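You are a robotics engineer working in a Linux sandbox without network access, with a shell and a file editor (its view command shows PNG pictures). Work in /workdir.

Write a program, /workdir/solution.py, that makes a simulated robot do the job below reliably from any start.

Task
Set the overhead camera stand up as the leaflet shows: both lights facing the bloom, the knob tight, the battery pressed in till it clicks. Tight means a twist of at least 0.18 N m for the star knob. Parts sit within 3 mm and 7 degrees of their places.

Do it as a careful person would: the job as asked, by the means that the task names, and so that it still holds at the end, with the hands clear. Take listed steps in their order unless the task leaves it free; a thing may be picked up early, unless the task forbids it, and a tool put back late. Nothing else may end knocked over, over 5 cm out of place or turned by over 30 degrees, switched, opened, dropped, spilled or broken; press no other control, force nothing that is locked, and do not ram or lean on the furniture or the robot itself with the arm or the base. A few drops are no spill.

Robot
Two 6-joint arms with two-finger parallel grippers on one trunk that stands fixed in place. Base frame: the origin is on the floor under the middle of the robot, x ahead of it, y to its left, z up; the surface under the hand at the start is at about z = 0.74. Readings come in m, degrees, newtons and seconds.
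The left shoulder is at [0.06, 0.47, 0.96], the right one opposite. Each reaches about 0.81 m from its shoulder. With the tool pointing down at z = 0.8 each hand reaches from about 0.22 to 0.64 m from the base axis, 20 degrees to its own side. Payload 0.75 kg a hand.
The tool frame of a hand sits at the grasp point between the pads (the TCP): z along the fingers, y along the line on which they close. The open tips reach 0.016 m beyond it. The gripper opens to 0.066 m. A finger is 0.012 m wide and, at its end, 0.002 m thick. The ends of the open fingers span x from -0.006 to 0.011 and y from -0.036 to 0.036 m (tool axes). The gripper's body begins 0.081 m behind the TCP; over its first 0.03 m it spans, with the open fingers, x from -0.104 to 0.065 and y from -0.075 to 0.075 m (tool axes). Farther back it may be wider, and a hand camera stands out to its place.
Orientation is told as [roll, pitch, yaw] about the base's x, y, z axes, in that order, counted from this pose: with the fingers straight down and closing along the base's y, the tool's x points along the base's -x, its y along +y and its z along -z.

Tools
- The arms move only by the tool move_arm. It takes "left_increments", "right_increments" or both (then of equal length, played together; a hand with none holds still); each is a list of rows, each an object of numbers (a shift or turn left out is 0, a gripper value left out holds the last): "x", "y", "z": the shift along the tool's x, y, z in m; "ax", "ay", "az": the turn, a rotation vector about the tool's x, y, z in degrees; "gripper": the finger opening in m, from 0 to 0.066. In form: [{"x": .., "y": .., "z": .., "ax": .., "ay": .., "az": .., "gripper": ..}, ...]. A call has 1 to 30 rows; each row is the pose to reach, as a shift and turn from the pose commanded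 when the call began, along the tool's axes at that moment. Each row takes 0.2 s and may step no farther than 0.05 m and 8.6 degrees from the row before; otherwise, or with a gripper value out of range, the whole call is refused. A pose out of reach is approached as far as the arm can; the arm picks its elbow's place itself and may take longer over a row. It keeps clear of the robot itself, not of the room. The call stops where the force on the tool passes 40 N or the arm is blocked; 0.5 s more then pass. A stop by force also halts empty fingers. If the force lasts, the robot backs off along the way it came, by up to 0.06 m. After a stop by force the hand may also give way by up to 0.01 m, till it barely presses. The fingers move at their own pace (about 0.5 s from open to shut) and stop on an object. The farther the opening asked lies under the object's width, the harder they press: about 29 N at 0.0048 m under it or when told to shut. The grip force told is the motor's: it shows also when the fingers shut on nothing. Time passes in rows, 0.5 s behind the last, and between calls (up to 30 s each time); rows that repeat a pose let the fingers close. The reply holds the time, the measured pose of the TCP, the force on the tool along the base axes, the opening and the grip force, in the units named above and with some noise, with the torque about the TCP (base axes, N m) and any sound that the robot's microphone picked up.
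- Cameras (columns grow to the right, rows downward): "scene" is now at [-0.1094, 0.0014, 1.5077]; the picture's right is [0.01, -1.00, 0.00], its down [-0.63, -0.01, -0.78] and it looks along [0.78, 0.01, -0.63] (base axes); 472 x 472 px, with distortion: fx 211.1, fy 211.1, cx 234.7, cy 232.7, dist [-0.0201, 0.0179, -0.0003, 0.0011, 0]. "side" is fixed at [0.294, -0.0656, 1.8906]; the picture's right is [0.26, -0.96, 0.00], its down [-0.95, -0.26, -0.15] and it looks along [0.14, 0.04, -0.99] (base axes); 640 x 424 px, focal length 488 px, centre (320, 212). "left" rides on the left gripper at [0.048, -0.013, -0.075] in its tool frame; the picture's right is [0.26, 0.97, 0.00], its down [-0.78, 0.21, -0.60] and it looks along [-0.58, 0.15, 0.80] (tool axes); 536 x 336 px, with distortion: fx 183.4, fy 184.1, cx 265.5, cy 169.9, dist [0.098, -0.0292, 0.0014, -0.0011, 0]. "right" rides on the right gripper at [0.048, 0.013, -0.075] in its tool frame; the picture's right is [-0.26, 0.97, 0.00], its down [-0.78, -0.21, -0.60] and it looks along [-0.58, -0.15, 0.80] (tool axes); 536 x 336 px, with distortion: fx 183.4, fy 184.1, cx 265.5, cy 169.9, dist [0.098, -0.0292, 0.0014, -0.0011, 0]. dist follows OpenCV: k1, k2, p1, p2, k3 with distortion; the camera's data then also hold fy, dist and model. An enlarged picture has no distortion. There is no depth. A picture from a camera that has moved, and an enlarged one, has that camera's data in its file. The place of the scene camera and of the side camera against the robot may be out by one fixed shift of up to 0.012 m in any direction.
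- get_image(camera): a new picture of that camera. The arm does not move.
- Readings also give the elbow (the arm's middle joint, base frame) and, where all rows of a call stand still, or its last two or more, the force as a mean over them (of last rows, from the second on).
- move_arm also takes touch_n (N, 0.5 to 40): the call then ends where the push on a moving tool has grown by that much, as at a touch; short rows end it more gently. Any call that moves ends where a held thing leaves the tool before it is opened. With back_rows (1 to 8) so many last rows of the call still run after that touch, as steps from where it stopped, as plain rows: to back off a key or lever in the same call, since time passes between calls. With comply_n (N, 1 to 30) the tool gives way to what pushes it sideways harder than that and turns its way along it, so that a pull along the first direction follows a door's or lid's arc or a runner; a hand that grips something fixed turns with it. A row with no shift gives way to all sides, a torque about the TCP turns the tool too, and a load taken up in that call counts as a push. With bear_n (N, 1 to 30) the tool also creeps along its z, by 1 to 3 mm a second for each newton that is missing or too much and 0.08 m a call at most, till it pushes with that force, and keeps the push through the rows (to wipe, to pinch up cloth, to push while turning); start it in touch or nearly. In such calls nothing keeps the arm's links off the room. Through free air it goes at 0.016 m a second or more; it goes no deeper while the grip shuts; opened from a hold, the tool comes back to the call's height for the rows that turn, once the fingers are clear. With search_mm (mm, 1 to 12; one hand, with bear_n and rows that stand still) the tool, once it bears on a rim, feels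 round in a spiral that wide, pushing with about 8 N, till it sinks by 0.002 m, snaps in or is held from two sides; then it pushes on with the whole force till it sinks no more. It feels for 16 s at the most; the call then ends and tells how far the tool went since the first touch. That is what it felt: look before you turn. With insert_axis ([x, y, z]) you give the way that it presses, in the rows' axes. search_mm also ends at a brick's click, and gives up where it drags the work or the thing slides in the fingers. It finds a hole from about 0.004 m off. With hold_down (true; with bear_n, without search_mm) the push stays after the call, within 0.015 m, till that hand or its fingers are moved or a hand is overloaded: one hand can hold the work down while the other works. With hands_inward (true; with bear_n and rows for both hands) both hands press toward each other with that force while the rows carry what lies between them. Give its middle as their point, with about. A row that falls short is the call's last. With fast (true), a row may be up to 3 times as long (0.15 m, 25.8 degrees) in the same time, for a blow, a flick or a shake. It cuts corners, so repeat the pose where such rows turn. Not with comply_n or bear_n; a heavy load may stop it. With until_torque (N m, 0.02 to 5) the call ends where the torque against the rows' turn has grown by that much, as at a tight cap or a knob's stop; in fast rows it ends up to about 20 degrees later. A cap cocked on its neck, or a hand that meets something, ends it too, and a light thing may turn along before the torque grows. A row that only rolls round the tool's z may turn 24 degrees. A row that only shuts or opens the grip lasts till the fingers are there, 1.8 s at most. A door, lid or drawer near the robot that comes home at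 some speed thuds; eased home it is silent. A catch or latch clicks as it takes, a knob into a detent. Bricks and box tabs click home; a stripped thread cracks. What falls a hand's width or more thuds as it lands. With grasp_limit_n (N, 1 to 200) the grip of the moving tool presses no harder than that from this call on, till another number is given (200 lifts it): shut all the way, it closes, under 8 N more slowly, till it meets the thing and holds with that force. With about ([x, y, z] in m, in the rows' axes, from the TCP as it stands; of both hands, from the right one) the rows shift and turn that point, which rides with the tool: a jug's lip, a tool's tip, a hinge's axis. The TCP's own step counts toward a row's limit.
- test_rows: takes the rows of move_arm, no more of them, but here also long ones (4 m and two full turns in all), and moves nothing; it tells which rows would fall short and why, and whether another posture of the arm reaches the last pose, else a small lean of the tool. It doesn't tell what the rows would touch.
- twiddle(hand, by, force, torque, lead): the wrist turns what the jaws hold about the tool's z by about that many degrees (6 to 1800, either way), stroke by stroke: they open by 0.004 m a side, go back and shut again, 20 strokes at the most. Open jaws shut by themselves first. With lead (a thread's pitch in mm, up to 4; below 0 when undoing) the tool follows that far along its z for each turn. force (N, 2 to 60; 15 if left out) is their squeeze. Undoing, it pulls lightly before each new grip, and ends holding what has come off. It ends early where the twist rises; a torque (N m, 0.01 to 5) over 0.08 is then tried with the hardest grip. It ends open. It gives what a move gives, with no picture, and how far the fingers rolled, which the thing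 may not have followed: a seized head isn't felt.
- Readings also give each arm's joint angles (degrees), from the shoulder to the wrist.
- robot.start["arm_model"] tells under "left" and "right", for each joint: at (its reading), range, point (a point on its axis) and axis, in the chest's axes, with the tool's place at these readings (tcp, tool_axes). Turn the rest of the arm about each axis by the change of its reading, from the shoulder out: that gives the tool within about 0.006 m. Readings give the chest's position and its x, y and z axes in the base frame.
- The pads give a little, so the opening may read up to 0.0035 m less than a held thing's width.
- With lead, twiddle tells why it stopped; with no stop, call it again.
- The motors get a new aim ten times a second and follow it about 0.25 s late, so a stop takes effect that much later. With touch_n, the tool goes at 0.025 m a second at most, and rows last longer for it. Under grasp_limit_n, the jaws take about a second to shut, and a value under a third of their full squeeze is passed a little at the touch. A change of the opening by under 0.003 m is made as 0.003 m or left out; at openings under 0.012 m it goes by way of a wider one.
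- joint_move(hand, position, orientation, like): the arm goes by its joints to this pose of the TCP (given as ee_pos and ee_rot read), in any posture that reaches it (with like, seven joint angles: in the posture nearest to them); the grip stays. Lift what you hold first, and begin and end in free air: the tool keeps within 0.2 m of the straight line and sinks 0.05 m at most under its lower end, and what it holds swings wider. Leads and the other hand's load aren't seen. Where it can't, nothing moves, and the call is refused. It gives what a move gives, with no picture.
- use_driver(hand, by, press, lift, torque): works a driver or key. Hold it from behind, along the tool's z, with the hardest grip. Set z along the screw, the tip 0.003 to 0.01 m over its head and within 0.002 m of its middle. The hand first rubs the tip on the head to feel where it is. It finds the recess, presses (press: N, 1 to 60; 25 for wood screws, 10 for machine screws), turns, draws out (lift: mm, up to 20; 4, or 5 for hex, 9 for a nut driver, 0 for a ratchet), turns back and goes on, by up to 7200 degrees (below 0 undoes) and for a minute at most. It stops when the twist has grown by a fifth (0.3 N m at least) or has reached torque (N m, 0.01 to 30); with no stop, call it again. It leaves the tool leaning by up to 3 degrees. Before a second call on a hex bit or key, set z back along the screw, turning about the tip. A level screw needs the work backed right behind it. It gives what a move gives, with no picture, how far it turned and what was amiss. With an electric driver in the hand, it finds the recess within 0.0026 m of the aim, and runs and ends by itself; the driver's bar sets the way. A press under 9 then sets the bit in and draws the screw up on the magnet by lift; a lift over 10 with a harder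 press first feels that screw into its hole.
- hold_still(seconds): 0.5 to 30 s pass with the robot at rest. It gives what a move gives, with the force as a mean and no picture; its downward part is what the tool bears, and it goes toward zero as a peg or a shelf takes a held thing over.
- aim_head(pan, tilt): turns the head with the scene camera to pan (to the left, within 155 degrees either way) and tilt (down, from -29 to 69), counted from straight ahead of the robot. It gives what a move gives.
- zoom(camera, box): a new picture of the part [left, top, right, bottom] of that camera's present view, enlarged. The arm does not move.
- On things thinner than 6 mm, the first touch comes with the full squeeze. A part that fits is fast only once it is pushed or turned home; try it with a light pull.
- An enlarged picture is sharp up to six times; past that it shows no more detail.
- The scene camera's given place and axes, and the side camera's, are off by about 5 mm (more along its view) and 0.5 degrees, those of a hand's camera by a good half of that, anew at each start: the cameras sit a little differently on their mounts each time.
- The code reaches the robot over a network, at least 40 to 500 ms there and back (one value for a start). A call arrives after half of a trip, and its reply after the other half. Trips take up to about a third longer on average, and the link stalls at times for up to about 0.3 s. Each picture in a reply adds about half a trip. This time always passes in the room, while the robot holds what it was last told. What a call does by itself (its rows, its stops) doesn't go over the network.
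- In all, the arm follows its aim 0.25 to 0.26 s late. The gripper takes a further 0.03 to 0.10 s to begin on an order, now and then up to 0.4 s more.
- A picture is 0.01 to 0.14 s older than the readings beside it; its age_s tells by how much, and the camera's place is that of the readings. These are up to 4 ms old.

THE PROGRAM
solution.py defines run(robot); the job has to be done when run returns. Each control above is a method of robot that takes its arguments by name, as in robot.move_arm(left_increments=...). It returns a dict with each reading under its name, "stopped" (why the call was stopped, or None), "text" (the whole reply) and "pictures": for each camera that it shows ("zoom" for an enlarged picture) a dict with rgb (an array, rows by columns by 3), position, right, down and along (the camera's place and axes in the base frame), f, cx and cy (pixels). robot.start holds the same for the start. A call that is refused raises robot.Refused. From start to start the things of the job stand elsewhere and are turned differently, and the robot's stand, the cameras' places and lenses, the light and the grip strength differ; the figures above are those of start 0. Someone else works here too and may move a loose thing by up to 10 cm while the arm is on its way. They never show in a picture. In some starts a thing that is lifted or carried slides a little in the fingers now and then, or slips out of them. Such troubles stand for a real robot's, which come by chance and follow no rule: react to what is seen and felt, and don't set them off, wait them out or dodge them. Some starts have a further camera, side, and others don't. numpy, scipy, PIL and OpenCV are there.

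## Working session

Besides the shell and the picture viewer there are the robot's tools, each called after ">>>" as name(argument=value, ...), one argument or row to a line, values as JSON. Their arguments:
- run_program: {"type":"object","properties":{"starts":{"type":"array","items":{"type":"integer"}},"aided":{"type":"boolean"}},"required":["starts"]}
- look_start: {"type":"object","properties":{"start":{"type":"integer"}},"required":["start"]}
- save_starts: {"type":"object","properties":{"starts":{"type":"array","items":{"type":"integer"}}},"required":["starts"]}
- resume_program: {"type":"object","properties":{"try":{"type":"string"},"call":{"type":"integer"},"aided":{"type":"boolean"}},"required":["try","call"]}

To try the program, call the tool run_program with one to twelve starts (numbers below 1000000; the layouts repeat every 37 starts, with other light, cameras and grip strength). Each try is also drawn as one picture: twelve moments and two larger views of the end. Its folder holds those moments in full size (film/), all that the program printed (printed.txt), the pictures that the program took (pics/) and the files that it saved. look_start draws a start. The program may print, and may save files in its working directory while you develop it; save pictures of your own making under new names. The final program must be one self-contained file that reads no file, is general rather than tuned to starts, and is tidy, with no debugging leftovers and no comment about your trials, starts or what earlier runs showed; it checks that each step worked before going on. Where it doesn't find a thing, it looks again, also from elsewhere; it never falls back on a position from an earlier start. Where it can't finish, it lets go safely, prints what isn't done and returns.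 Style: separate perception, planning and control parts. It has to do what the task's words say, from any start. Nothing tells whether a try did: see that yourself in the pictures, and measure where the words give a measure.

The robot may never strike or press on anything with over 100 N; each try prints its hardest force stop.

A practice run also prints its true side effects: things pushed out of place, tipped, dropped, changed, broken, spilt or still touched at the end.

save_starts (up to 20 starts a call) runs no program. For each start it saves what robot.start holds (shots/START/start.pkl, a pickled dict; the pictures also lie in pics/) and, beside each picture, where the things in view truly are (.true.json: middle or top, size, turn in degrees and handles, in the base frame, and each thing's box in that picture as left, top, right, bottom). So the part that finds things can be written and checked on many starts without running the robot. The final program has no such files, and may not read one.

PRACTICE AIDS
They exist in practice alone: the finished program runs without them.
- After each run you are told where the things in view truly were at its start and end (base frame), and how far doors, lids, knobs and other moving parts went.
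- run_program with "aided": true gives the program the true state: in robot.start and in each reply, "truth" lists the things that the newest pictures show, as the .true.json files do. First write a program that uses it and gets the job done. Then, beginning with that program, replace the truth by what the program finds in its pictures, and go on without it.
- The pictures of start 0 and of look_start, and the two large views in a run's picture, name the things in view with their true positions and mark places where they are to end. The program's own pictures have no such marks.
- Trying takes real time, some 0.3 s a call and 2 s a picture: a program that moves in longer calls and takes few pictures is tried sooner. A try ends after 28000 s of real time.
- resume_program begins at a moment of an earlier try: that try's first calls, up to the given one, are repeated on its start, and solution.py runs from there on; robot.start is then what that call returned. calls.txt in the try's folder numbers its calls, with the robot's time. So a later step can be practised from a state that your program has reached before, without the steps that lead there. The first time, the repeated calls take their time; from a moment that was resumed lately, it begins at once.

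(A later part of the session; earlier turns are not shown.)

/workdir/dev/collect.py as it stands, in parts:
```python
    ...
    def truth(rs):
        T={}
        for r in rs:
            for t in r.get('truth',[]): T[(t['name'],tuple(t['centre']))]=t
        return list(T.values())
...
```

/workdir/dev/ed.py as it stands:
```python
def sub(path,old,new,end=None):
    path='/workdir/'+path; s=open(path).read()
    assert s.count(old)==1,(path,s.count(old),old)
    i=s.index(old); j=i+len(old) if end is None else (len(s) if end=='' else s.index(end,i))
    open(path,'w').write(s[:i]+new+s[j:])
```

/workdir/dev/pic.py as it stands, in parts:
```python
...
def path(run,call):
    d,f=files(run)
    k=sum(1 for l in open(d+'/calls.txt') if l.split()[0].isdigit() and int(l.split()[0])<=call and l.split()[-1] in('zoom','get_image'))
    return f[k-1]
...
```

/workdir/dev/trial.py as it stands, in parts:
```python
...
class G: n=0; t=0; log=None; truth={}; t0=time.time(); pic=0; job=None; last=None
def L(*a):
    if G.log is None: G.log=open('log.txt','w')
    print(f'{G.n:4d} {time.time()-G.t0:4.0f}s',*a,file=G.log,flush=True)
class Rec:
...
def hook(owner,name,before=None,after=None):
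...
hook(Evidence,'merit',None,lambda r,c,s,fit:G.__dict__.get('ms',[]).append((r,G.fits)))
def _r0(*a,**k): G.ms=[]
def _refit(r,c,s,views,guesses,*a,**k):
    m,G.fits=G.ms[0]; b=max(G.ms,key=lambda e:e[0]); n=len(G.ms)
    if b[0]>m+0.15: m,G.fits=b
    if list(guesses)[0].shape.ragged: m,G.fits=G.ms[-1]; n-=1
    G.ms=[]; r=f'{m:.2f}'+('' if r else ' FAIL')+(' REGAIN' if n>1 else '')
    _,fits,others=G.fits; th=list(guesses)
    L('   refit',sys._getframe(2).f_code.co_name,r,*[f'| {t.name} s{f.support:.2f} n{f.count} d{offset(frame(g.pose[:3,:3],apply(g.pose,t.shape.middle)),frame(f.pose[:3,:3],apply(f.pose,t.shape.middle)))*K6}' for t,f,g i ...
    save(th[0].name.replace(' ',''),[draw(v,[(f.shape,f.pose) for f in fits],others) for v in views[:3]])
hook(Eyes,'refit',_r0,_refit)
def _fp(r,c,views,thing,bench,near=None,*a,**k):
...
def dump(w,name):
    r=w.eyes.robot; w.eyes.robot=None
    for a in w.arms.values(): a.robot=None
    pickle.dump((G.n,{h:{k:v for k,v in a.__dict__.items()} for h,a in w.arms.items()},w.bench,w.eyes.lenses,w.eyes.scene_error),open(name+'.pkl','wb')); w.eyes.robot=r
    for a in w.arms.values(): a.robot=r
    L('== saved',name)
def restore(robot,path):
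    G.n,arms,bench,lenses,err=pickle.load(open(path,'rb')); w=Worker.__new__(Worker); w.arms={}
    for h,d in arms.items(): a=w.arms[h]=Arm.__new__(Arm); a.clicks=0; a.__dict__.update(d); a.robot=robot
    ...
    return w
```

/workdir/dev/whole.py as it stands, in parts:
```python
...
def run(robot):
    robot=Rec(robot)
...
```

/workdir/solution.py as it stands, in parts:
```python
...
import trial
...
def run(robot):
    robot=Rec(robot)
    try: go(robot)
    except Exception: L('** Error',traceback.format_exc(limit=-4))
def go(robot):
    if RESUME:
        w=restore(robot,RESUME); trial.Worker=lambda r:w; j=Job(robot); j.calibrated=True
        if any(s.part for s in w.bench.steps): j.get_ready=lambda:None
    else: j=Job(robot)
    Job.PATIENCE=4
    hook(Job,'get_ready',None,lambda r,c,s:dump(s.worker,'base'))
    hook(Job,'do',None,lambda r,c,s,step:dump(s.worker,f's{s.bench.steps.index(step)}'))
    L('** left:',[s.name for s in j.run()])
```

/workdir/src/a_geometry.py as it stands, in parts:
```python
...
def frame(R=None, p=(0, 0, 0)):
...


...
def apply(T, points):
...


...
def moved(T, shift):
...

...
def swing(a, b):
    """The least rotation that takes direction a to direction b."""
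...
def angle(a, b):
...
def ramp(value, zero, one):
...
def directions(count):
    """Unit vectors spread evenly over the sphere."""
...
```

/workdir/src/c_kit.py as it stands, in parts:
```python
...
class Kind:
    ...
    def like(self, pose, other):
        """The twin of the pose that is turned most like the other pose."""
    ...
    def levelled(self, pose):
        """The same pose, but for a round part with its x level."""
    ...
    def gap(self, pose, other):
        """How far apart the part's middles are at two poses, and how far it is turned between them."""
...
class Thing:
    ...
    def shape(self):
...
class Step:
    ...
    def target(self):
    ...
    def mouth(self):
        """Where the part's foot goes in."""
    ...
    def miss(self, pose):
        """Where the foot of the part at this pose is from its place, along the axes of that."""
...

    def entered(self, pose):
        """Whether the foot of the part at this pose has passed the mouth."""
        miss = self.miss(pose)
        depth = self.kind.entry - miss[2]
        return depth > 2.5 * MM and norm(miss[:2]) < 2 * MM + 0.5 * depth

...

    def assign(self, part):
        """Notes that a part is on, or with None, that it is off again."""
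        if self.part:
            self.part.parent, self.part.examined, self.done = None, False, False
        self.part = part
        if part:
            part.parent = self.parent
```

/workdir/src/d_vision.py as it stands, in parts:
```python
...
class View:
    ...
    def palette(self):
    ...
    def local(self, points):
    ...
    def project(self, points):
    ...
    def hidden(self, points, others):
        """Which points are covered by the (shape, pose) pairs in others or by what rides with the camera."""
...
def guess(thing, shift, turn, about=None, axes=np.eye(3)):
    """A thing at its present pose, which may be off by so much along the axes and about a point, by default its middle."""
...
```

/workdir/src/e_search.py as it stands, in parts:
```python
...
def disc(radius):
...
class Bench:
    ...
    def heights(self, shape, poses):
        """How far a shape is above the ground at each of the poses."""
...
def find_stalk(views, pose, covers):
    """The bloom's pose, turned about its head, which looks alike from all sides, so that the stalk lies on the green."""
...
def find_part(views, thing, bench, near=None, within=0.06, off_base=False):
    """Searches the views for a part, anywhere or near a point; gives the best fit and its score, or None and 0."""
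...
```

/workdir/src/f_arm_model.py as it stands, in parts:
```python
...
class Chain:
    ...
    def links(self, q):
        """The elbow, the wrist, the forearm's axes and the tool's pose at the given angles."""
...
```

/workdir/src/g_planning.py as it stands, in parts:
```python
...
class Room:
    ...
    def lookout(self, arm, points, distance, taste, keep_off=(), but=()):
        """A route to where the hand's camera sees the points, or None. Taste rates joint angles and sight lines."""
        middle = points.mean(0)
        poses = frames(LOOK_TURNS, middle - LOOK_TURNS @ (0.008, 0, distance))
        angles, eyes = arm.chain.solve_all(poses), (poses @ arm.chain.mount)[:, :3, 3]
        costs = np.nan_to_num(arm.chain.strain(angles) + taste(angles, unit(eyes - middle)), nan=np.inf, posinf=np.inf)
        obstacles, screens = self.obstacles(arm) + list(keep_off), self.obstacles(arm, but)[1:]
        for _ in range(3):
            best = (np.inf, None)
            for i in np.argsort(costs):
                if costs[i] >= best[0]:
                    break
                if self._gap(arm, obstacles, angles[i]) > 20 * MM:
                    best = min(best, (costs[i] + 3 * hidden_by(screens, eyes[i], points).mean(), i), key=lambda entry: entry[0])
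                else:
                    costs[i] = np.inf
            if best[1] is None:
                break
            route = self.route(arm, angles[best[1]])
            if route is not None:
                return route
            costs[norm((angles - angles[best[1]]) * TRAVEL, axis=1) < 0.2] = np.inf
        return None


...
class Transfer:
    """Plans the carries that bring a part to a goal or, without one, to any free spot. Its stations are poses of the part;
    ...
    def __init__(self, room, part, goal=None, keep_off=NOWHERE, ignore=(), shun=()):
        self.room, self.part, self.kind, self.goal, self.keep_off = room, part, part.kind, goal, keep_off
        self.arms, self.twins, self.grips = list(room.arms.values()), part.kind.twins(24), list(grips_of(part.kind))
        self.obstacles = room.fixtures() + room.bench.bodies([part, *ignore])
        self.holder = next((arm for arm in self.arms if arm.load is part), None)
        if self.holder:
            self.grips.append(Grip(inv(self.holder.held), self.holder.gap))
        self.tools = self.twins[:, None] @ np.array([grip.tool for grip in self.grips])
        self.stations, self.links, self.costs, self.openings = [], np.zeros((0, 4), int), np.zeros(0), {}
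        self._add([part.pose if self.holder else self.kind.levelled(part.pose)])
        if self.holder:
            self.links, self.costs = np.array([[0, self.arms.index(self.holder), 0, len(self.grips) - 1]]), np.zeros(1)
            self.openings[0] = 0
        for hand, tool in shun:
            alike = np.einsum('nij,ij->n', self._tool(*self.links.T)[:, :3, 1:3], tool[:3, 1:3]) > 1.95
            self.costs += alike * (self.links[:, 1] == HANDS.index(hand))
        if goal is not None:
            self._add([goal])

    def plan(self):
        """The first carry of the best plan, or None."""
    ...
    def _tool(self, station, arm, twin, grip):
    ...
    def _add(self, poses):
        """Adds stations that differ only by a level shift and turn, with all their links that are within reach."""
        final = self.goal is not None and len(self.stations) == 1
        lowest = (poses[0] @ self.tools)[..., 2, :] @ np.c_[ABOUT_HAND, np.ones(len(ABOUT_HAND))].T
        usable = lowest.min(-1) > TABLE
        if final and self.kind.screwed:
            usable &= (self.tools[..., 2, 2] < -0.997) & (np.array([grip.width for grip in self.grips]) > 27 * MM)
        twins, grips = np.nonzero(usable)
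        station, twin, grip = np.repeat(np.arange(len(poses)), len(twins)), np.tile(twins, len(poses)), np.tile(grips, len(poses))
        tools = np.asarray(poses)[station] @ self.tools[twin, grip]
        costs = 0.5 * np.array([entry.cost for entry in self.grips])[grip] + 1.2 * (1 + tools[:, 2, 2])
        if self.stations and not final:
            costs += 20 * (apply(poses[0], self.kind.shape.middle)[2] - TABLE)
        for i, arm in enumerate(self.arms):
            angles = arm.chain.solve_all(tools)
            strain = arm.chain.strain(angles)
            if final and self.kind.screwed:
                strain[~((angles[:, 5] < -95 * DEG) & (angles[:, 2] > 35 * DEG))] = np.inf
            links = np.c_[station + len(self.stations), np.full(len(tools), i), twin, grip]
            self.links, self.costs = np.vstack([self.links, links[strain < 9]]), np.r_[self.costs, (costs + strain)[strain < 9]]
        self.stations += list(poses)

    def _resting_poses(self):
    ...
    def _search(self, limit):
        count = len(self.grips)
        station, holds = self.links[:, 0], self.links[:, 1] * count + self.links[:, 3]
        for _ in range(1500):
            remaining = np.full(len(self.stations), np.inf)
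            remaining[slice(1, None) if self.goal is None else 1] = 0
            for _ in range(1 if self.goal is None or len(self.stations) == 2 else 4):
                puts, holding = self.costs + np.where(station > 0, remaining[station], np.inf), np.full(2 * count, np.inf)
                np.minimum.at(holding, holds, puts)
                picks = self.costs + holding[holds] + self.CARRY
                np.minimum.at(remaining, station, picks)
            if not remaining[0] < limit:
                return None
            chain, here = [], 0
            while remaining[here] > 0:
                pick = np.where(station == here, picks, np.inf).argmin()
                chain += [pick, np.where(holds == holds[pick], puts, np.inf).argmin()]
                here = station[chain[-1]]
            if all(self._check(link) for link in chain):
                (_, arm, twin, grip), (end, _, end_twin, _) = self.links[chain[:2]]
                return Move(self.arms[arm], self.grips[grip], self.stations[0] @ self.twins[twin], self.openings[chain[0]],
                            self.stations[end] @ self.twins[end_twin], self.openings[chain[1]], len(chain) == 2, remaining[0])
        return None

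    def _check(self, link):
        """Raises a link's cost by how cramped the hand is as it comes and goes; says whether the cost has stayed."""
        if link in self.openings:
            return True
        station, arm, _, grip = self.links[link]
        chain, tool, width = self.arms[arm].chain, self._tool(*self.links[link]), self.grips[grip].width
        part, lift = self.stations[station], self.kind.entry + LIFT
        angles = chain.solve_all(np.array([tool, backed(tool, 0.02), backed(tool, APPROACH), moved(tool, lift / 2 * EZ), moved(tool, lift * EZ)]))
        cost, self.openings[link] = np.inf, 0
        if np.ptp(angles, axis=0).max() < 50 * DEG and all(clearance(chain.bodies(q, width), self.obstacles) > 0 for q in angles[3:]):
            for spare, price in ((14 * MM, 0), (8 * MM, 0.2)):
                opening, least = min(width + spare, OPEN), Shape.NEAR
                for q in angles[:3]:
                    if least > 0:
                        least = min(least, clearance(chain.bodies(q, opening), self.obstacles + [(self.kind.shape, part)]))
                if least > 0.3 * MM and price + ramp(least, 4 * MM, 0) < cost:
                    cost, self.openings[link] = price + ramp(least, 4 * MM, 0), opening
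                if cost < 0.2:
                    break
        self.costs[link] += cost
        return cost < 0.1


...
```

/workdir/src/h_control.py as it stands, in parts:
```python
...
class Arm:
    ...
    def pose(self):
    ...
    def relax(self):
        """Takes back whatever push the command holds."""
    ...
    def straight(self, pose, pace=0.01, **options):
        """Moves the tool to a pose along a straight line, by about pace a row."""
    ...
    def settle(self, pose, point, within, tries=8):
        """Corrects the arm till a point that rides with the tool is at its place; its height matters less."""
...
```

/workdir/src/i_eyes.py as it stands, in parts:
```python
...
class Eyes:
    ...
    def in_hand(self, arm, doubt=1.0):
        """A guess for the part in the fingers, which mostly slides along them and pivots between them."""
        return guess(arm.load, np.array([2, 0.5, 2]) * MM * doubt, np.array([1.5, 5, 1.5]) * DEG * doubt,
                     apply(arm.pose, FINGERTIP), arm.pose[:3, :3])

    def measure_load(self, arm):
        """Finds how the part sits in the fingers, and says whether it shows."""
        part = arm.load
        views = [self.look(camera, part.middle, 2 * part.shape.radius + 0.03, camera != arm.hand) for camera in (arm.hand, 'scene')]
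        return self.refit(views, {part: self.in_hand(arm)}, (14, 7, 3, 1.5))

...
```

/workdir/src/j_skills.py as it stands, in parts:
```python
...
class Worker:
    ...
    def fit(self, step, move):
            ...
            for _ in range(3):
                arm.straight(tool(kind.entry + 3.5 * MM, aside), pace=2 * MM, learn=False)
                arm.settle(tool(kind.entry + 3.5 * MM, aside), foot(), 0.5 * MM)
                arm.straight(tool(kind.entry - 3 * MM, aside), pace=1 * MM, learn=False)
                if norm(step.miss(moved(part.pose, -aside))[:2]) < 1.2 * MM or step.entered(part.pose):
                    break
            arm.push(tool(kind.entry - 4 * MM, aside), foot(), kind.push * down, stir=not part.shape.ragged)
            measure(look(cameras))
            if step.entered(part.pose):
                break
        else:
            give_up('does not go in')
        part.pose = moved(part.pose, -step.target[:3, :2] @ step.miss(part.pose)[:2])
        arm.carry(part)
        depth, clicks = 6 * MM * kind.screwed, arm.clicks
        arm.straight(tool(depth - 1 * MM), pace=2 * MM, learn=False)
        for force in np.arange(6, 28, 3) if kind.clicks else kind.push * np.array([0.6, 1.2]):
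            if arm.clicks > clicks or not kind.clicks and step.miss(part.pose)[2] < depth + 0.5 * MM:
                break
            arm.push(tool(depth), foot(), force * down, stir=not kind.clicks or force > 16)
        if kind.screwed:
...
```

View /tmp/a.png

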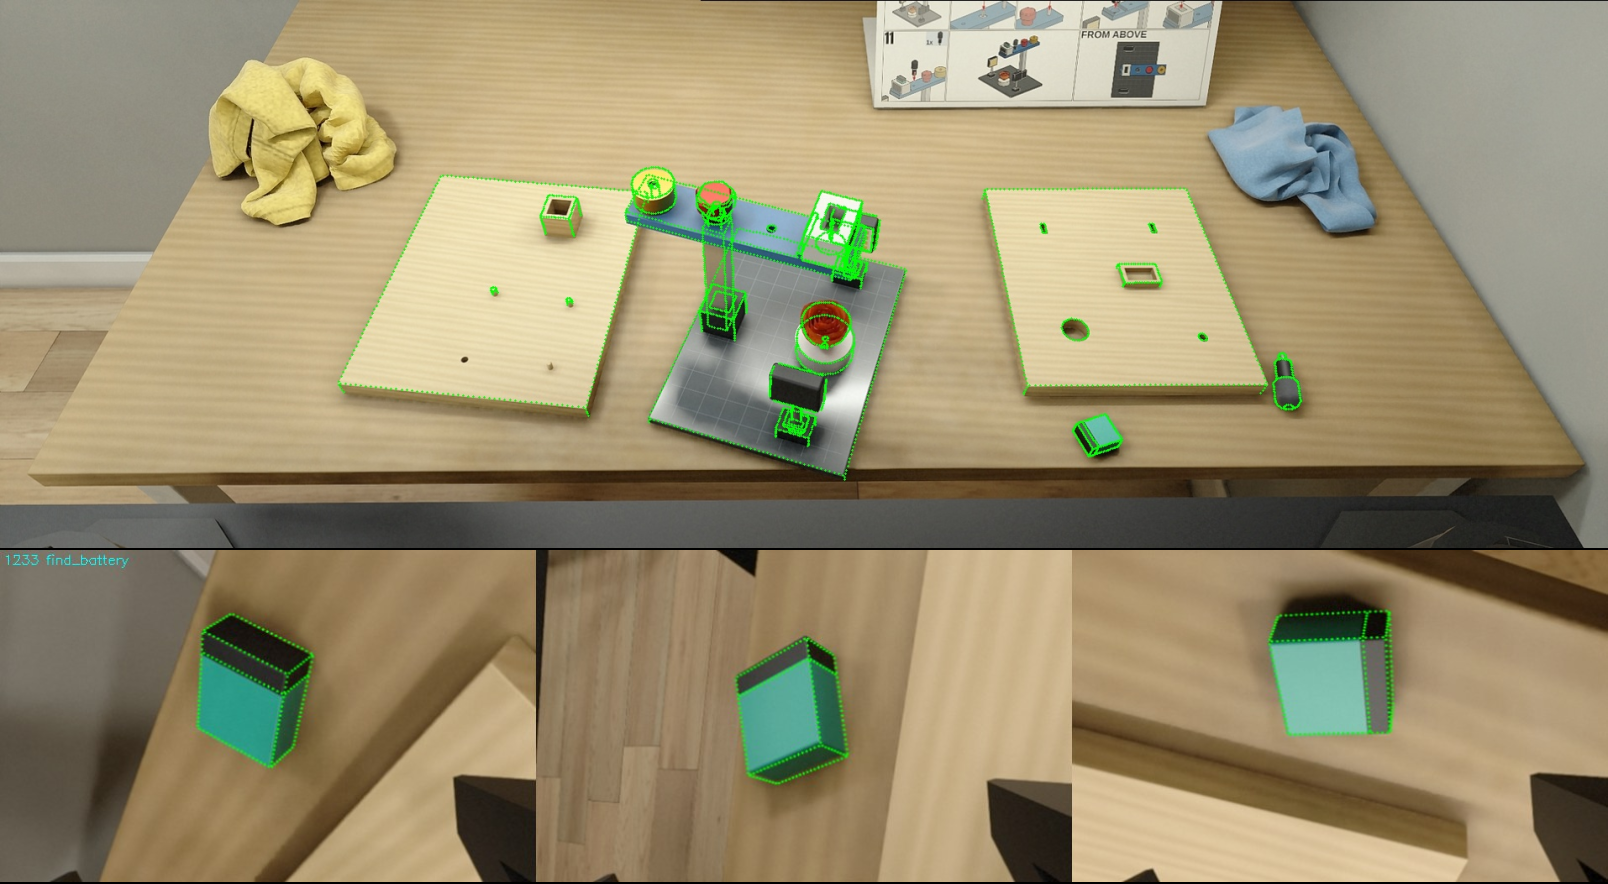

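```bash
cd /workdir && cat > dev/off.py <<'E'
"""offline helper: from off import *; w=load('29/22','s8')"""
import sys,os; sys.path.insert(0,'/workdir/dev'); os.makedirs('/tmp/off',exist_ok=True); os.chdir('/tmp/off')
import trial, builtins
from trial import *
trial.L=lambda *a:builtins.print(*a)
print=builtins.print
def load(run,name):
    a,b=run.split('/'); return restore(None,f'/workdir/runs/{int(a):03d}_start{b}/{name}.pkl')
E
cat > /tmp/t1.py <<'E'
import sys; sys.path.insert(0,'/workdir/dev')
from off import *
w=load('29/22','s8')
b=w.bench; p=b['battery']
print(p.pose*1e3, p.middle*1e3)
T=Transfer(w.room,p,b.steps[9].target)
print(len(T.links), [(T.links[:,0]==s).sum() for s in (0,1)])
for s in (0,1):
    ok=0; idx=np.flatnonzero(T.links[:,0]==s)
    for l in idx: T._check(l)
    good=idx[np.isfinite(T.costs[idx])]
    print(s,len(idx),len(good))
    for l in good[::max(len(good)//12,1)]:
        tool=T._tool(*T.links[l]); print('  ',T.links[l],f'{T.costs[l]:.1f}',tool[:3,2].round(2)*100,T.grips[T.links[l][3]].width)
E
python3 /tmp/t1.py 2>&1 | head -90
```

```text
[[-940.2    5.7 -340.6  288.6]
 [-340.6  -23.6  939.9 -305.7]
 [  -2.7  999.7   24.1  747.4]
 [   0.     0.     0.  1000. ]] [ 283.3 -291.1  747.8]
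1336 [np.int64(164), np.int64(1172)]
0 164 100
   [  0   1   0 122] 2.5 [-24.  68. -69.] 0.028
   [  0   1   0 137] 1.8 [ -9.  27. -96.] 0.028
   [  0   1   0 145] 1.3 [  -1.    2. -100.] 0.028
   [  0   1   0 155] 1.3 [  8. -22. -97.] 0.028
   [  0   1   0 520] 1.9 [ -9.  27. -96.] 0.028
   [  0   1   0 528] 1.3 [  -1.    2. -100.] 0.028
   [  0   1   0 537] 1.3 [  8. -22. -97.] 0.028
   [ 0  1  1 48] 1.3 [  -1.    2. -100.] 0.028
   [ 0  1  1 56] 1.8 [ -9.  27. -96.] 0.028
   [ 0  1  1 70] 1.8 [-21.  59. -78.] 0.028
   [  0   1   1 431] 0.7 [  4. -10. -99.] 0.028
   [  0   1   1 439] 1.1 [ -5.  15. -99.] 0.028
   [  0   1   1 451] 1.4 [-18.  49. -85.] 0.028
1 1172 300
   [  1   0   0 160] 1.5 [-27. -81. -52.] 0.028
   [  1   0   0 350] 1.4 [ 88. -28. -38.] 0.014
   [  1   0   0 375] 0.5 [ 37. -10. -92.] 0.014
   [  1   0   1 208] 1.1 [ 48. -14. -86.] 0.014
   [  1   0   1 234] 2.1 [ 92. -30. -26.] 0.014
   [ 1  1  0 23] 0.6 [ 20.  60. -78.] 0.028
   [  1   1   0 196] 0.5 [-11.   7. -99.] 0.014
   [  1   1   0 362] 0.8 [ 68. -21. -71.] 0.014
   [  1   1   0 579] 1.2 [   1.    2. -100.] 0.014
   [  1   1   1 172] 1.2 [ 20.  60. -78.] 0.028
   [  1   1   1 197] 0.5 [ 13.  -2. -99.] 0.014
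   [  1   1   1 222] 1.0 [ 76. -24. -61.] 0.014
```

```bash
cd /workdir && cat > /tmp/t1.py <<'E'
import sys; sys.path.insert(0,'/workdir/dev')
from off import *
import collections
w=load('29/22','s8')
b=w.bench; p=b['battery']
p.pose=moved(frame(swing(p.pose[:3,1],EZ))@frame(p.pose[:3,:3]),p.pose[:3,3]+np.array([-7,-2.5,-2])*MM)
T=Transfer(w.room,p,b.steps[9].target)
f=T._check; stats=collections.Counter()
def chk(l):
    new=l not in T.openings; c0=T.costs[l]; r=f(l)
    if new:
        s,a,t,g=T.links[l]; tool=T._tool(*T.links[l])
        stats[(min(s,2),tuple(np.round(T.stations[s][2,:3]).astype(int).tolist()),round(T.stations[s][2,3]*1e3),int(T.grips[g].width*1e3),round(np.arccos(-tool[2,2])/DEG/8)*8,'ok' if r else 'inf' if np.isinf(T.costs[l]) else 'up')]+=1
    return r
T._check=chk
m=T.plan(); print(len(T.links),len(T.stations))
for k,v in stats.most_common(25): print(v,k)
E
python3 /tmp/t1.py 2>&1 | head -90
```

```text
 plan battery NONE 1666 32.2s
170252 770
446 (2, (0, 1, 0), 747, 28, 8, 'inf')
150 (2, (0, 1, 0), 747, 28, 0, 'up')
120 (2, (0, 1, 0), 747, 28, 48, 'inf')
96 (2, (0, 1, 0), 747, 28, 24, 'up')
96 (2, (0, 1, 0), 747, 28, 32, 'up')
92 (2, (0, 1, 0), 765, 28, 56, 'inf')
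68 (2, (0, 1, 0), 747, 28, 56, 'inf')
54 (2, (0, 1, 0), 747, 28, 32, 'inf')
54 (2, (0, 1, 0), 765, 28, 24, 'inf')
44 (2, (0, 1, 0), 765, 28, 48, 'inf')
42 (2, (0, 1, 0), 747, 28, 24, 'inf')
40 (2, (0, 1, 0), 747, 28, 48, 'up')
40 (2, (0, 1, 0), 747, 28, 40, 'inf')
36 (2, (0, 1, 0), 747, 28, 0, 'ok')
34 (2, (0, 1, 0), 747, 28, 0, 'inf')
24 (2, (0, 1, 0), 747, 28, 40, 'up')
20 (2, (0, 1, 0), 765, 28, 16, 'inf')
16 (2, (0, 1, 0), 765, 28, 0, 'ok')
12 (np.int64(0), (0, 1, 0), 745, 28, 48, 'inf')
10 (np.int64(0), (0, 1, 0), 745, 28, 8, 'up')
10 (2, (0, 1, 0), 747, 28, 8, 'up')
10 (2, (0, 1, 0), 747, 28, 8, 'ok')
8 (np.int64(0), (0, 1, 0), 745, 28, 24, 'inf')
8 (np.int64(0), (0, 1, 0), 745, 28, 32, 'inf')
8 (np.int64(0), (0, 1, 0), 745, 28, 40, 'inf')
```

```bash
cd /workdir && sed -n 260,375p src/e_search.py; cat src/a_geometry.py | sed -n 1,137p
```

```text
        layer = cv2.GaussianBlur(np.maximum(self.layers[0][shares > 0.25 * shares.max()].max(0), 0), (0, 0), 5)
        peaks = []
        while len(peaks) < count and layer.max() > 0.1:
            row, column = np.unravel_index(layer.argmax(), layer.shape)
            peaks.append((column - 0.5, row - 0.5))
            cv2.circle(layer, (int(column), int(row)), int(max(0.4 * self.shape.radius, 0.02) / self.PIXEL), 0, -1)
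        heart = np.average(self.shape.skin, 0, (shares > 0.25 * shares.max())[self.index])
        return np.reshape(peaks, (-1, 2)) * self.views[0].size / (np.array(layer.shape[::-1]) - 2), heart


def climb(score, poses, pivot, shifts, turns, rounds, children, finest):
    """Improves each of the poses by ever smaller random steps, turning it about a pivot given in its own frame."""
    random = np.random.default_rng(0)
    poses, best = score(poses)
    for scale in np.geomspace(1, finest, rounds):
        trials = np.repeat(poses, children, axis=0)
        steps = random.normal(size=(len(trials), 6)) * np.r_[shifts, turns] * scale * (random.random((len(trials), 6)) < 0.6)
        rotations = Rotation.from_rotvec(steps[:, 3:]).as_matrix() @ trials[:, :3, :3]
        trials, scores = score(frames(rotations, (trials[:, :3, :3] - rotations) @ pivot + trials[:, :3, 3] + steps[:, :3]))
        winners = scores.reshape(-1, children).argmax(1) + np.arange(len(poses)) * children
        better = scores[winners] > best
        poses[better], best[better] = trials[winners[better]], scores[winners[better]]
    return poses, best


def find_stalk(views, pose, covers):
    """The bloom's pose, turned about its head, which looks alike from all sides, so that the stalk lies on the green."""
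    head, ways = apply(pose, 33 * MM * EZ), np.vstack([pose[:3, 2], directions(4000)])
    ways = ways[ways @ pose[:3, 2] > 0.4]
    points = (head - ways[:, None] * np.linspace(17, 32, 7)[:, None] * MM).reshape(-1, 3)
    scores = -4 * norm(ways - ways[0], axis=1)
    for view in views:
        green = cv2.dilate(view.palette['stalk'], disc(0.7 * MM * view.f / norm(head - view.eye)))
        layer = green - 0.5 * ramp(view.palette.tones[..., 2], -1.2, -0.6) * (1 - np.maximum(green, view.palette['petal']))
        values = cv2.remap(layer.astype(np.float32), view.project(points)[None].astype(np.float32), None, cv2.INTER_LINEAR)[0]
        scores += (values * ~view.hidden(points, covers)).reshape(len(ways), -1).sum(1)
    return frame(swing(ways[0], ways[scores.argmax()]), head) @ moved(pose, -head)


def find_part(views, thing, bench, near=None, within=0.06, off_base=False):
    """Searches the views for a part, anywhere or near a point; gives the best fit and its score, or None and 0."""
    kind, shape, eye = thing.kind, thing.shape, views[0].eye
    others = bench.bodies([thing, *bench.slabs.values()]) + [(bench['base'].shape if off_base else SOCKETS, bench['base'].pose)]
    evidence = Evidence(views, thing, np.array([0.45, 0, TABLE]) if near is None else near, bench, others)
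    pixels, heart = evidence.peaks(7 if near is None else 3)
    seeds, holders = views[0].on_level(pixels, TABLE + 0.012), bench.holders(thing.name)
    if near is not None:
        seeds = np.vstack([near, seeds[norm(seeds - near, axis=1) < within + norm(heart - shape.middle)]])
        holders = [pose for pose in holders if norm(apply(pose, shape.middle) - near) < within]
    rests = np.array([twin[:3, :3].T @ rest for rest in kind.rests for twin in kind.twins()])

    def lowered(poses):
        """The poses moved along the line of sight till they lie on the ground."""
        for _ in range(2):
            sight = apply_all(poses, shape.middle[None])[:, 0] - eye
            poses = moved(poses, sight * (-bench.heights(shape, poses) / sight[:, 2])[:, None])
        return poses

    def score(poses):
        poses = lowered(poses) if len(views) == 1 else poses
        level = np.arccos(np.clip((poses[:, 2, :3] @ rests.T).max(1), -1, 1))
        height = bench.heights(shape, poses)
        odd = 0.15 * np.minimum(level, 0.8) + 3 * np.minimum(np.abs(height), 0.05) + 20 * np.maximum(-height - 3 * MM, 0)
        return poses, evidence.scores(poses, 3) - odd - disbelief(poses)

    def disbelief(poses):
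        middles = apply_all(poses, shape.middle[None])[:, 0]
        return sum((0.4 * (norm(middles - mirage, axis=1) < 0.04) for mirage in thing.mirages if near is None), 0 * middles[:, 0])

    starts = []
    for seed, rest in itertools.product(seeds, kind.lies):
        rotations = np.array([rz(turn) @ swing(rest, EZ) for turn in np.arange(36) * np.pi / 18])
        poses = lowered(frames(rotations, seed - rotations @ heart))
        starts += list(poses[evidence.scores(poses, 3).reshape(4, 9).argmax(1) + 9 * np.arange(4)])
    candidates = []
    if starts:
        reach = max(0.25 * shape.radius, 7 * MM)
        poses, scores = climb(score, np.array(starts), heart, (reach, reach, 0.7 * reach), (0.25, 0.25, 0.3), 6, 16, 0.4)
        poses, scores = climb(score, poses[np.argsort(-scores)[:20]], heart, (reach / 2,) * 3, (0.25, 0.25, 0.25), 16, 20, 0.1)
        for pose in poses[np.argsort(-scores)]:
            if len(candidates) < 5 and not any(thing.kind.same(pose, other.pose, 3 * MM, 15 * DEG) for other in candidates):
                candidates.append(Fit(shape, pose, shifted_to(spread((5 * MM, 5 * MM, 2 * MM), 8 * DEG), pose[:3, :3] @ shape.middle)))
    if near is not None and thing.pose is not None:
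        candidates.append(guess(thing, 3 * MM, 4 * DEG))
    loose = len(candidates)
    holders = sorted(holders, key=lambda pose: -evidence.scores(pose[None])[0])[:4]
    candidates += [Fit(shape, pose, spread(1.5 * MM, (1.5 * DEG, 1.5 * DEG, 8 * DEG))) for pose in holders]
    best = (None, 0)
    for i, candidate in enumerate(candidates):
        fit, = fit_edges(views, [candidate], bench.bodies([thing]), (3, 1.5) if len(views) == 1 else (7, 4, 2))
        merit = evidence.merit(fit) + 0.25 * (i >= loose) - 0.1 * ramp((rests @ fit.pose[2, :3]).max(), 0, -1)
        merit -= disbelief(fit.pose[None])[0]
        if merit > best[1]:
            best = (fit, merit)
    return best


SEARCH_ORDER = ('boom', 'plinth', 'bloom', 'knob', 'column', 'counterweight', 'camera', 'battery', 'light', 'microphone')


def still_there(view, part, bench):
    """Whether a view of the whole table shows a part at the pose that is noted for it."""
    fit, = fit_edges([view], [guess(part, 2 * MM, 2 * DEG)], bench.bodies([part]), (3, 1.5))
    merit = Evidence([view], part, part.middle, bench).merit(fit)
    return merit > 0.45 and part.kind.same(fit.pose, part.pose, 4 * MM, 6 * DEG)


def find_parts(view, bench, parts):
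    """Searches a view of the whole table for the parts, the plainest first; those that do not show get no pose."""
    parts = [part for part in parts if part.pose is None or not still_there(view, part, bench)]
    for part in parts:
        part.pose, part.examined = None, False
    for off_base, part in itertools.product((True, False), sorted(parts, key=lambda part: SEARCH_ORDER.index(part.name))):
        if part.pose is None:
            fit, merit = find_part([view], part, bench, off_base=off_base)
            part.pose = fit.pose if merit > 0.1 else None
"""Sets up the overhead camera stand: finds every part, turns it upright if need be, and fits it in the leaflet's order."""
import copy
import functools
import itertools
from dataclasses import dataclass, field, replace

import cv2
import numpy as np
from scipy import sparse
from scipy.linalg import block_diag
from scipy.sparse.csgraph import dijkstra
from scipy.spatial import ConvexHull, cKDTree
from scipy.spatial.transform import Rotation

# ======================================================================================================================
# Geometry: poses are 4 x 4 matrices, lengths are metres
# ======================================================================================================================

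MM = 0.001
DEG = np.pi / 180
TABLE = 0.74
EX, EY, EZ = np.eye(3)
inv = np.linalg.inv
norm = np.linalg.norm


def unit(v):
    return v / np.maximum(norm(v, axis=-1, keepdims=True), 1e-12)


def rot(vector):
    return cv2.Rodrigues(np.asarray(vector, float))[0]


def rotvec(R):
    return Rotation.from_matrix(R[:3, :3]).as_rotvec()


def rx(a):
    c, s = np.cos(a), np.sin(a)
    return np.array([[1, 0, 0], [0, c, -s], [0, s, c]])


def ry(a):
    c, s = np.cos(a), np.sin(a)
    return np.array([[c, 0, s], [0, 1, 0], [-s, 0, c]])


def rz(a):
    c, s = np.cos(a), np.sin(a)
    return np.array([[c, -s, 0], [s, c, 0], [0, 0, 1]])


def frame(R=None, p=(0, 0, 0)):
    T = np.eye(4)
    if R is not None:
        T[:3, :3] = R
    T[:3, 3] = p
    return T


def frames(rotations, positions):
    T = np.tile(np.eye(4), (len(rotations), 1, 1))
    T[:, :3, :3], T[:, :3, 3] = rotations, positions
    return T


def apply(T, points):
    return points @ T[:3, :3].T + T[:3, 3]


def apply_all(poses, points):
    """The same points under each of many poses."""
    return points @ poses[:, :3, :3].transpose(0, 2, 1) + poses[:, None, :3, 3]


def at(*millimetres, turn=0.0):
    return frame(rz(turn), np.array(millimetres) * MM)


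def moved(T, shift):
    T = T.copy()
    T[..., :3, 3] += shift
    return T


def backed(T, distance):
    """T drawn back along its own z."""
    return moved(T, -distance * T[..., :3, 2])


def nudged(T, step):
    """T shifted by step[:3] and turned about its own origin by step[3:], both along the outer axes."""
    return frame(rot(step[3:]) @ T[:3, :3], T[:3, 3] + step[:3])


def offset(A, B):
    """The step that nudges A onto B."""
    return np.r_[B[:3, 3] - A[:3, 3], rotvec(B[:3, :3] @ A[:3, :3].T)]


def swing(a, b):
    """The least rotation that takes direction a to direction b."""
    axis = np.cross(a, b)
    if norm(axis) < 1e-9 and a @ b < 0:
        return rot(np.pi * unit(np.cross(a, EX if abs(a[0]) < 0.9 else EY)))
    return rot(unit(axis) * np.arctan2(norm(axis), a @ b))


def angle(a, b):
    return np.arctan2(norm(np.cross(a, b)), a @ b)


def heading(T):
    return np.arctan2(T[1, 0] - T[0, 1], T[0, 0] + T[1, 1])


def wrap(a, period=2 * np.pi):
    return (a + period / 2) % period - period / 2


def ramp(value, zero, one):
    return np.clip((value - zero) / (one - zero), 0, 1)


def directions(count):
    """Unit vectors spread evenly over the sphere."""
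    z, turn = 1 - (2 * np.arange(count) + 1) / count, np.arange(count) * np.pi * (3 - np.sqrt(5))
    return np.c_[np.sqrt(1 - z * z) * np.cos(turn), np.sqrt(1 - z * z) * np.sin(turn), z]


def thinned(points, spacing):
    return points[np.unique(np.round(points / spacing), axis=0, return_index=True)[1]]


class Setback(Exception):
    """A step went wrong and has to be tried again."""
```

```bash
cd /workdir && python3 - <<'E'
import sys; sys.path.insert(0,'dev')
from ed import sub
sub('src/e_search.py','def find_stalk(views, pose, covers):','''def find_stalk(views, pose, covers):
    """The bloom's pose, turned about its head, which looks alike from all sides, if its stalk is far from what is green."""
    head, ways = apply(pose, 33 * MM * EZ), np.vstack([pose[:3, 2], directions(3000)])
    ways = ways[ways @ pose[:3, 2] > 0.4]
    beads = [(15.5, 6)] + [(depth, 2) for depth in np.linspace(22, 31, 7)]
    scores = -60 * norm(ways - ways[0], axis=1)
    for view in views:
        scale, green = view.f * MM / view.local(head)[2], view.palette['stalk']
        corner = view.project(head) - 50 * scale
        layer = green - 0.6 * ramp(view.palette.tones[..., 2], -1.2, -0.6) * (1 - np.maximum(green, view.palette['petal']))
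        layer = cv2.warpAffine(layer, np.c_[np.eye(2), -corner] / scale, (100, 100))
        covered = np.zeros((len(ways), 100, 100), bool)
        for depth, radius in beads:
            points = head - depth * MM * ways
            shown = np.flatnonzero(~view.hidden(points, covers))
            cells = (view.project(points[shown]) - corner)[:, None] / scale + np.argwhere(disc(radius)) - radius
            cells = np.clip(np.round(cells), 0, 99).astype(int)
            covered[shown[:, None], cells[..., 1], cells[..., 0]] = True
        scores += covered.reshape(len(ways), -1) @ layer.ravel()
    way = ways[scores.argmax()]
    return pose if angle(way, ways[0]) < 8 * DEG else frame(swing(ways[0], way), head) @ moved(pose, -head)


''','def find_part(')
sub('src/i_eyes.py','''        return guess(arm.load, np.array([2, 0.5, 2])''','''        shift, turn = ((2, 1, 2), (5, 5, 5)) if arm.load.shape.ragged else np.array([(2, 0.5, 2), (1.5, 5, 1.5)]) * doubt
        return guess(arm.load, np.array(shift) * MM, np.array(turn) * DEG, apply(arm.pose, FINGERTIP), arm.pose[:3, :3])

''','    def measure_load')
sub('src/c_kit.py','    def entered(self, pose):','''    def astray(self, pose):
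        """How far from the middle of the mouth the axis of the part at this pose passes."""
        foot = apply(self.kind.like(pose, self.target), np.array(self.kind.foot, float))
        return norm(np.cross(self.mouth - foot, pose[:3, 2]))

    def entered(self, pose):
        """Whether the foot of the part at this pose has passed the mouth."""
        depth = self.kind.entry - self.miss(pose)[2]
        return depth > 2.5 * MM and self.astray(pose) < 2 * MM + 0.4 * depth

    def seats(self, pose):
        """Whether the part at this pose is in its place; a screwed one only has to sit on its thread."""
        kind = self.kind
        turn = angle(pose[:3, 2], self.target[:3, 2]) if kind.screwed else kind.gap(pose, self.target)[1]
        return (self.astray(pose) < 5 * MM and self.miss(pose)[2] < (11 if kind.screwed else 3) * MM
                and turn < (15 if kind.shape.ragged else 9) * DEG)

''','    def assign(')
sub('src/j_skills.py','''            if step.entered(part.pose):
                break
        else:''','''            if step.entered(part.pose):
                break
            arm.relax()
            arm.straight(moved(arm.pose, max(kind.entry + 5 * MM - step.miss(part.pose)[2], 0) * -down), pace=3 * MM, learn=False)
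        else:''')
sub('src/j_skills.py','''            for _ in range(3):
                arm.straight(tool(kind.entry + 3.5 * MM, aside), pace=2 * MM, learn=False)
                arm.settle(tool(kind.entry + 3.5 * MM, aside), foot(), 0.5 * MM)
''','''            for _ in range(1 if part.shape.ragged else 3):
                arm.straight(tool(kind.entry + 3.5 * MM, aside), pace=2 * MM, learn=False)
                arm.settle(tool(kind.entry + 3.5 * MM, aside), foot(), 0.5 * MM)
''')
# planner
sub('src/g_planning.py','''        self.stations, self.links, self.costs, self.openings = [], np.zeros((0, 4), int), np.zeros(0), {}
''','''        self.stations, self.links, self.families, self.openings = [], np.zeros((0, 4), int), np.zeros(0, int), {}
        self.costs, self.surcharges = np.zeros((2, 0))
''')
sub('src/g_planning.py','''        self._add([part.pose if self.holder else self.kind.levelled(part.pose)])
        if self.holder:
            self.links, self.costs = np.array([[0, self.arms.index(self.holder), 0, len(self.grips) - 1]]), np.zeros(1)
            self.openings[0] = 0
''','''        if self.holder:
            self._link(0, [[0, self.arms.index(self.holder), 0, len(self.grips) - 1]], [0])
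            self.stations.append(part.pose)
            self.openings[0] = 0
        else:
            height = room.bench.heights(part.shape, part.pose[None])[0]
            self._add([moved(self.kind.levelled(part.pose), -height * (abs(height) < 4 * MM) * EZ)])
''')
sub('src/g_planning.py','''            self.links, self.costs = np.vstack([self.links, links[strain < 9]]), np.r_[self.costs, (costs + strain)[strain < 9]]
        self.stations += list(poses)
''','''            self._link(len(self.stations), links[strain < 9], (costs + strain)[strain < 9])
        self.stations += list(poses)

    def _link(self, group, links, costs):
        """Adds links. Those of one arm and grip to a group of stations are a family, and are likely to be cramped alike."""
        families = np.dot(links, (0, 1, 2, 2 * len(self.twins))) + group * 2 * len(self.twins) * len(self.grips)
        self.links, self.families = np.vstack([self.links, links]), np.r_[self.families, families]
        self.costs, self.surcharges = np.r_[self.costs, costs], np.r_[self.surcharges, np.zeros(len(links))]
''')
sub('src/g_planning.py','''            remaining = np.full(len(self.stations), np.inf)
''','''            costs, remaining = self.costs + self.surcharges, np.full(len(self.stations), np.inf)
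''')
sub('src/g_planning.py','puts, holding = self.costs + np','puts, holding = costs + np')
sub('src/g_planning.py','picks = self.costs + holding','picks = costs + holding')
sub('src/g_planning.py','''Raises a link's cost by how cramped the hand is as it comes and goes; says whether the cost has stayed.''','''Charges a link and its family for how cramped the hand is as it comes and goes; says if that was expected.''')
sub('src/g_planning.py','''        self.costs[link] += cost
        return cost < 0.1
''','''        expected, family = self.surcharges[link], self.families == self.families[link]
        family[list(self.openings)] = False
        self.surcharges[family], self.surcharges[link] = min(cost, expected + 1), cost
        return cost < expected + 0.1
''')
sub('dev/trial.py','''def _r0(*a,**k): G.ms=[]''','''DUMP=set()
def _r0(s,views,guesses,widths,focus=None):
    G.ms=[]
    if list(guesses)[0].name in DUMP:
        os.makedirs('d',exist_ok=True); vs=[copy.copy(v) for v in views]
        for v in vs: v.__dict__.pop('palette',None); v.smooth=None
        pickle.dump((vs,guesses,widths,focus,s.bench,{n:G.truth.get(n) for n in [t.name for t in guesses]},sys._getframe(2).f_code.co_name),open(f'd/{G.n:04d}.pkl','wb'))''')
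sub('dev/trial.py','for v in views[:3]])\nhook(Eyes,\'refit\'','for v in [v for v in views if v.size[0]!=v.size[1] or len(views)<4][:3]])\nhook(Eyes,\'refit\'')
E
python3 /tmp/t1.py | head -12
```

```text
 plan battery  right cost 9.8 last False w28 tip [ 0.   1.5 18. ] tilts 0>0 open 42,42 to [ 337.3 -151.6  747. ] st 770 chk 318 4.8s
170284 770
26 (np.int64(0), (0, 1, 0), 747, 28, 8, 'up')
16 (2, (0, 1, 0), 765, 28, 56, 'up')
16 (2, (0, 1, 0), 747, 28, 48, 'up')
14 (np.int64(0), (0, 1, 0), 747, 28, 24, 'up')
14 (np.int64(0), (0, 1, 0), 747, 28, 0, 'up')
12 (np.int64(0), (0, 1, 0), 747, 28, 48, 'up')
12 (np.int64(0), (0, 1, 0), 747, 28, 32, 'up')
12 (np.int64(0), (0, 1, 0), 747, 28, 40, 'up')
12 (np.int64(1), (0, 0, 1), 929, 28, 88, 'up')
12 (2, (0, 1, 0), 747, 28, 8, 'up')
```

```bash
cd /workdir && cat > dev/whole.py <<'E'
import sys; sys.path.insert(0,'/workdir/dev')
import trial
from trial import *
RESUME='/workdir/runs/029_*/s0.pkl'   # glob of pickles to choose from when resumed
STOP=1
trial.DUMP|={'bloom'}
class Stop(BaseException): pass
def run(robot):
    robot=Rec(robot)
    try: go(robot)
    except Stop: pass
    except Exception: L('** Error',traceback.format_exc(limit=-4))
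def far(robot,path):
    arms=pickle.load(open(path,'rb'))[1]
    return sum(norm(np.delete(robot.start[f'{h}_joint angles'],2)*DEG*d['chain'].signs-d['q']) for h,d in arms.items())
def done(r,c,s,step):
    i=s.bench.steps.index(step); dump(s.worker,f's{i}')
    if i==STOP: raise Stop
def go(robot):
    if robot.start['t']>1:
        path=min(glob.glob(RESUME),key=lambda p:far(robot,p))
        w=restore(robot,path); L('resumed',path); trial.Worker=lambda r:w; j=Job(robot); j.calibrated=True
        if any(s.part for s in w.bench.steps): j.get_ready=lambda:None
    else: j=Job(robot)
    Job.PATIENCE=4
    hook(Job,'get_ready',None,lambda r,c,s:dump(s.worker,'base'))
    hook(Job,'do',None,done)
    L('** left:',[s.name for s in j.run()])
E
cp dev/whole.py solution.py
```

```text
(no output)
```

>>> resume_program(
  try="029_start1",
  call=288,
  aided=true,
)

```text
start 1: the program ran to its end; ended at 728 s after 71 calls; force stops 0; side effects: none; picture: runs/030_start1/film.png
truly, at the start (base frame, m): camera stand base middle [0.565, 0.109, 0.762], turned -138.0 degrees; turntable plinth middle [0.401, 0.351, 0.768], turned -84.0 degrees; sample bloom middle [0.392, 0.436, 0.769], turned -84.0 degrees; mini panel light middle [0.372, -0.155, 0.755], turned -176.0 degrees; mini panel light middle [0.499, -0.403, 0.748], turned 50.0 degrees; square column middle [0.576, 0.404, 0.845], turned -84.0 degrees; boom arm middle [0.436, 0.584, 0.768], turned 159.0 degrees; counterweight middle [0.535, 0.339, 0.768], turned -89.0 degrees; cube camera middle [0.481, -0.146, 0.767], turned -85.0 degrees; microphone middle [0.393, -0.386, 0.75], turned -74.0 degrees; star knob middle [0.499, 0.403, 0.771], turned -121.0 degrees; camera battery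 middle [0.355, -0.421, 0.747], turned 7.0 degrees; stand parts board middle [0.493, 0.436, 0.764], turned -84.0 degrees; camera gear board middle [0.549, -0.197, 0.753], turned -86.0 degrees
truly, at the end (base frame, m): camera stand base middle [0.399, 0.003, 0.762], turned -7.0 degrees; turntable plinth middle [0.394, -0.037, 0.76], turned 169.0 degrees; sample bloom middle [0.394, -0.036, 0.781], turned 97.0 degrees; mini panel light middle [0.545, -0.476, 0.748], turned -180.0 degrees; mini panel light middle [0.499, -0.403, 0.748], turned 50.0 degrees; square column middle [0.576, 0.404, 0.845], turned -85.0 degrees; boom arm middle [0.436, 0.585, 0.768], turned 159.0 degrees; counterweight middle [0.534, 0.339, 0.768], turned -89.0 degrees; cube camera middle [0.487, -0.168, 0.767], turned -86.0 degrees; microphone middle [0.393, -0.386, 0.75], turned -74.0 degrees; star knob middle [0.499, 0.403, 0.771], turned -122.0 degrees; camera battery middle [0.355, -0.421, 0.747], turned 7.0 degrees; camera gear board middle [0.554, -0.219, 0.753], turned -86.0 degrees
```

>>> resume_program(
  try="029_start5",
  call=183,
  aided=true,
)

```text
start 5: the program ran to its end; ended at 567 s after 81 calls; force stops 0; side effects: none; picture: runs/031_start5/film.png
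truly, at the start (base frame, m): camera stand base middle [0.444, -0.032, 0.762], turned -22.0 degrees; turntable plinth middle [0.355, 0.215, 0.768], turned -90.0 degrees; sample bloom middle [0.355, 0.3, 0.769], turned -90.0 degrees; mini panel light middle [0.377, -0.466, 0.748], turned 20.0 degrees; mini panel light middle [0.429, -0.553, 0.748], turned 40.0 degrees; square column middle [0.535, 0.25, 0.845], turned -90.0 degrees; boom arm middle [0.452, 0.37, 0.772], turned -90.0 degrees; counterweight middle [0.422, 0.27, 0.768], turned 141.0 degrees; cube camera middle [0.505, -0.482, 0.763], turned -81.0 degrees; microphone middle [0.562, -0.486, 0.75], turned 122.0 degrees; star knob middle [0.413, 0.439, 0.753], turned -9.0 degrees; camera battery middle [0.326, -0.337, 0.765], turned 158.0 degrees; camera gear board middle [0.425, -0.314, 0.753], turned -94.0 degrees; stand parts board middle [0.455, 0.29, 0.764], turned -90.0 degrees
truly, at the end (base frame, m): camera stand base middle [0.384, -0.007, 0.762], turned -23.0 degrees; turntable plinth middle [0.368, -0.044, 0.76], turned -64.0 degrees; sample bloom middle [0.368, -0.044, 0.781], turned -53.0 degrees; mini panel light middle [0.377, -0.466, 0.748], turned 20.0 degrees; mini panel light middle [0.429, -0.553, 0.748], turned 40.0 degrees; square column middle [0.535, 0.25, 0.845], turned -90.0 degrees; boom arm middle [0.453, 0.37, 0.772], turned -90.0 degrees; counterweight middle [0.422, 0.27, 0.768], turned 141.0 degrees; cube camera middle [0.505, -0.482, 0.763], turned -81.0 degrees; microphone middle [0.562, -0.486, 0.75], turned 122.0 degrees; star knob middle [0.413, 0.439, 0.753], turned -9.0 degrees; camera battery middle [0.326, -0.337, 0.765], turned 158.0 degrees; camera gear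 board middle [0.425, -0.314, 0.753], turned -94.0 degrees; stand parts board middle [0.455, 0.29, 0.764], turned -90.0 degrees; camera stand leaflet middle [0.821, -0.281, 0.873], turned -103.0 degrees
```

>>> resume_program(
  try="029_start22",
  call=170,
  aided=true,
)

```text
start 22: the program ran to its end; ended at 431 s after 59 calls; force stops 0; side effects: none; picture: runs/032_start22/film.png
truly, at the start (base frame, m): camera stand base middle [0.505, -0.02, 0.762], turned 3.0 degrees; turntable plinth middle [0.349, 0.22, 0.768], turned -96.0 degrees; sample bloom middle [0.358, 0.304, 0.769], turned -96.0 degrees; mini panel light middle [0.525, -0.29, 0.791], turned -90.0 degrees; mini panel light middle [0.523, -0.493, 0.748], turned -156.0 degrees; square column middle [0.532, 0.234, 0.845], turned -96.0 degrees; boom arm middle [0.439, 0.404, 0.772], turned 60.0 degrees; counterweight middle [0.599, 0.169, 0.759], turned -48.0 degrees; cube camera middle [0.424, -0.514, 0.763], turned -100.0 degrees; microphone middle [0.336, -0.49, 0.75], turned -102.0 degrees; star knob middle [0.418, 0.299, 0.771], turned 101.0 degrees; camera battery middle [0.279, -0.295, 0.747], turned 19.0 degrees; camera gear board middle [0.455, -0.35, 0.753], turned -90.0 degrees; stand parts board middle [0.457, 0.283, 0.764], turned -96.0 degrees
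truly, at the end (base frame, m): camera stand base middle [0.387, -0.003, 0.762], turned -19.0 degrees; turntable plinth middle [0.374, -0.042, 0.76], turned -178.0 degrees; sample bloom middle [0.374, -0.042, 0.781], turned 149.0 degrees; mini panel light middle [0.525, -0.29, 0.791], turned -90.0 degrees; mini panel light middle [0.523, -0.493, 0.748], turned -156.0 degrees; square column middle [0.531, 0.234, 0.845], turned -97.0 degrees; boom arm middle [0.44, 0.404, 0.772], turned 60.0 degrees; counterweight middle [0.599, 0.169, 0.759], turned -48.0 degrees; cube camera middle [0.424, -0.514, 0.763], turned -100.0 degrees; microphone middle [0.336, -0.49, 0.75], turned -102.0 degrees; star knob middle [0.418, 0.3, 0.771], turned 101.0 degrees; camera battery middle [0.279, -0.295, 0.747], turned 19.0 degrees; camera gear board middle [0.455, -0.35, 0.753], turned -90.0 degrees; stand parts board middle [0.456, 0.283, 0.764], turned -97.0 degrees; camera stand leaflet middle [0.838, -0.33, 0.873], turned -90.0 degrees
```

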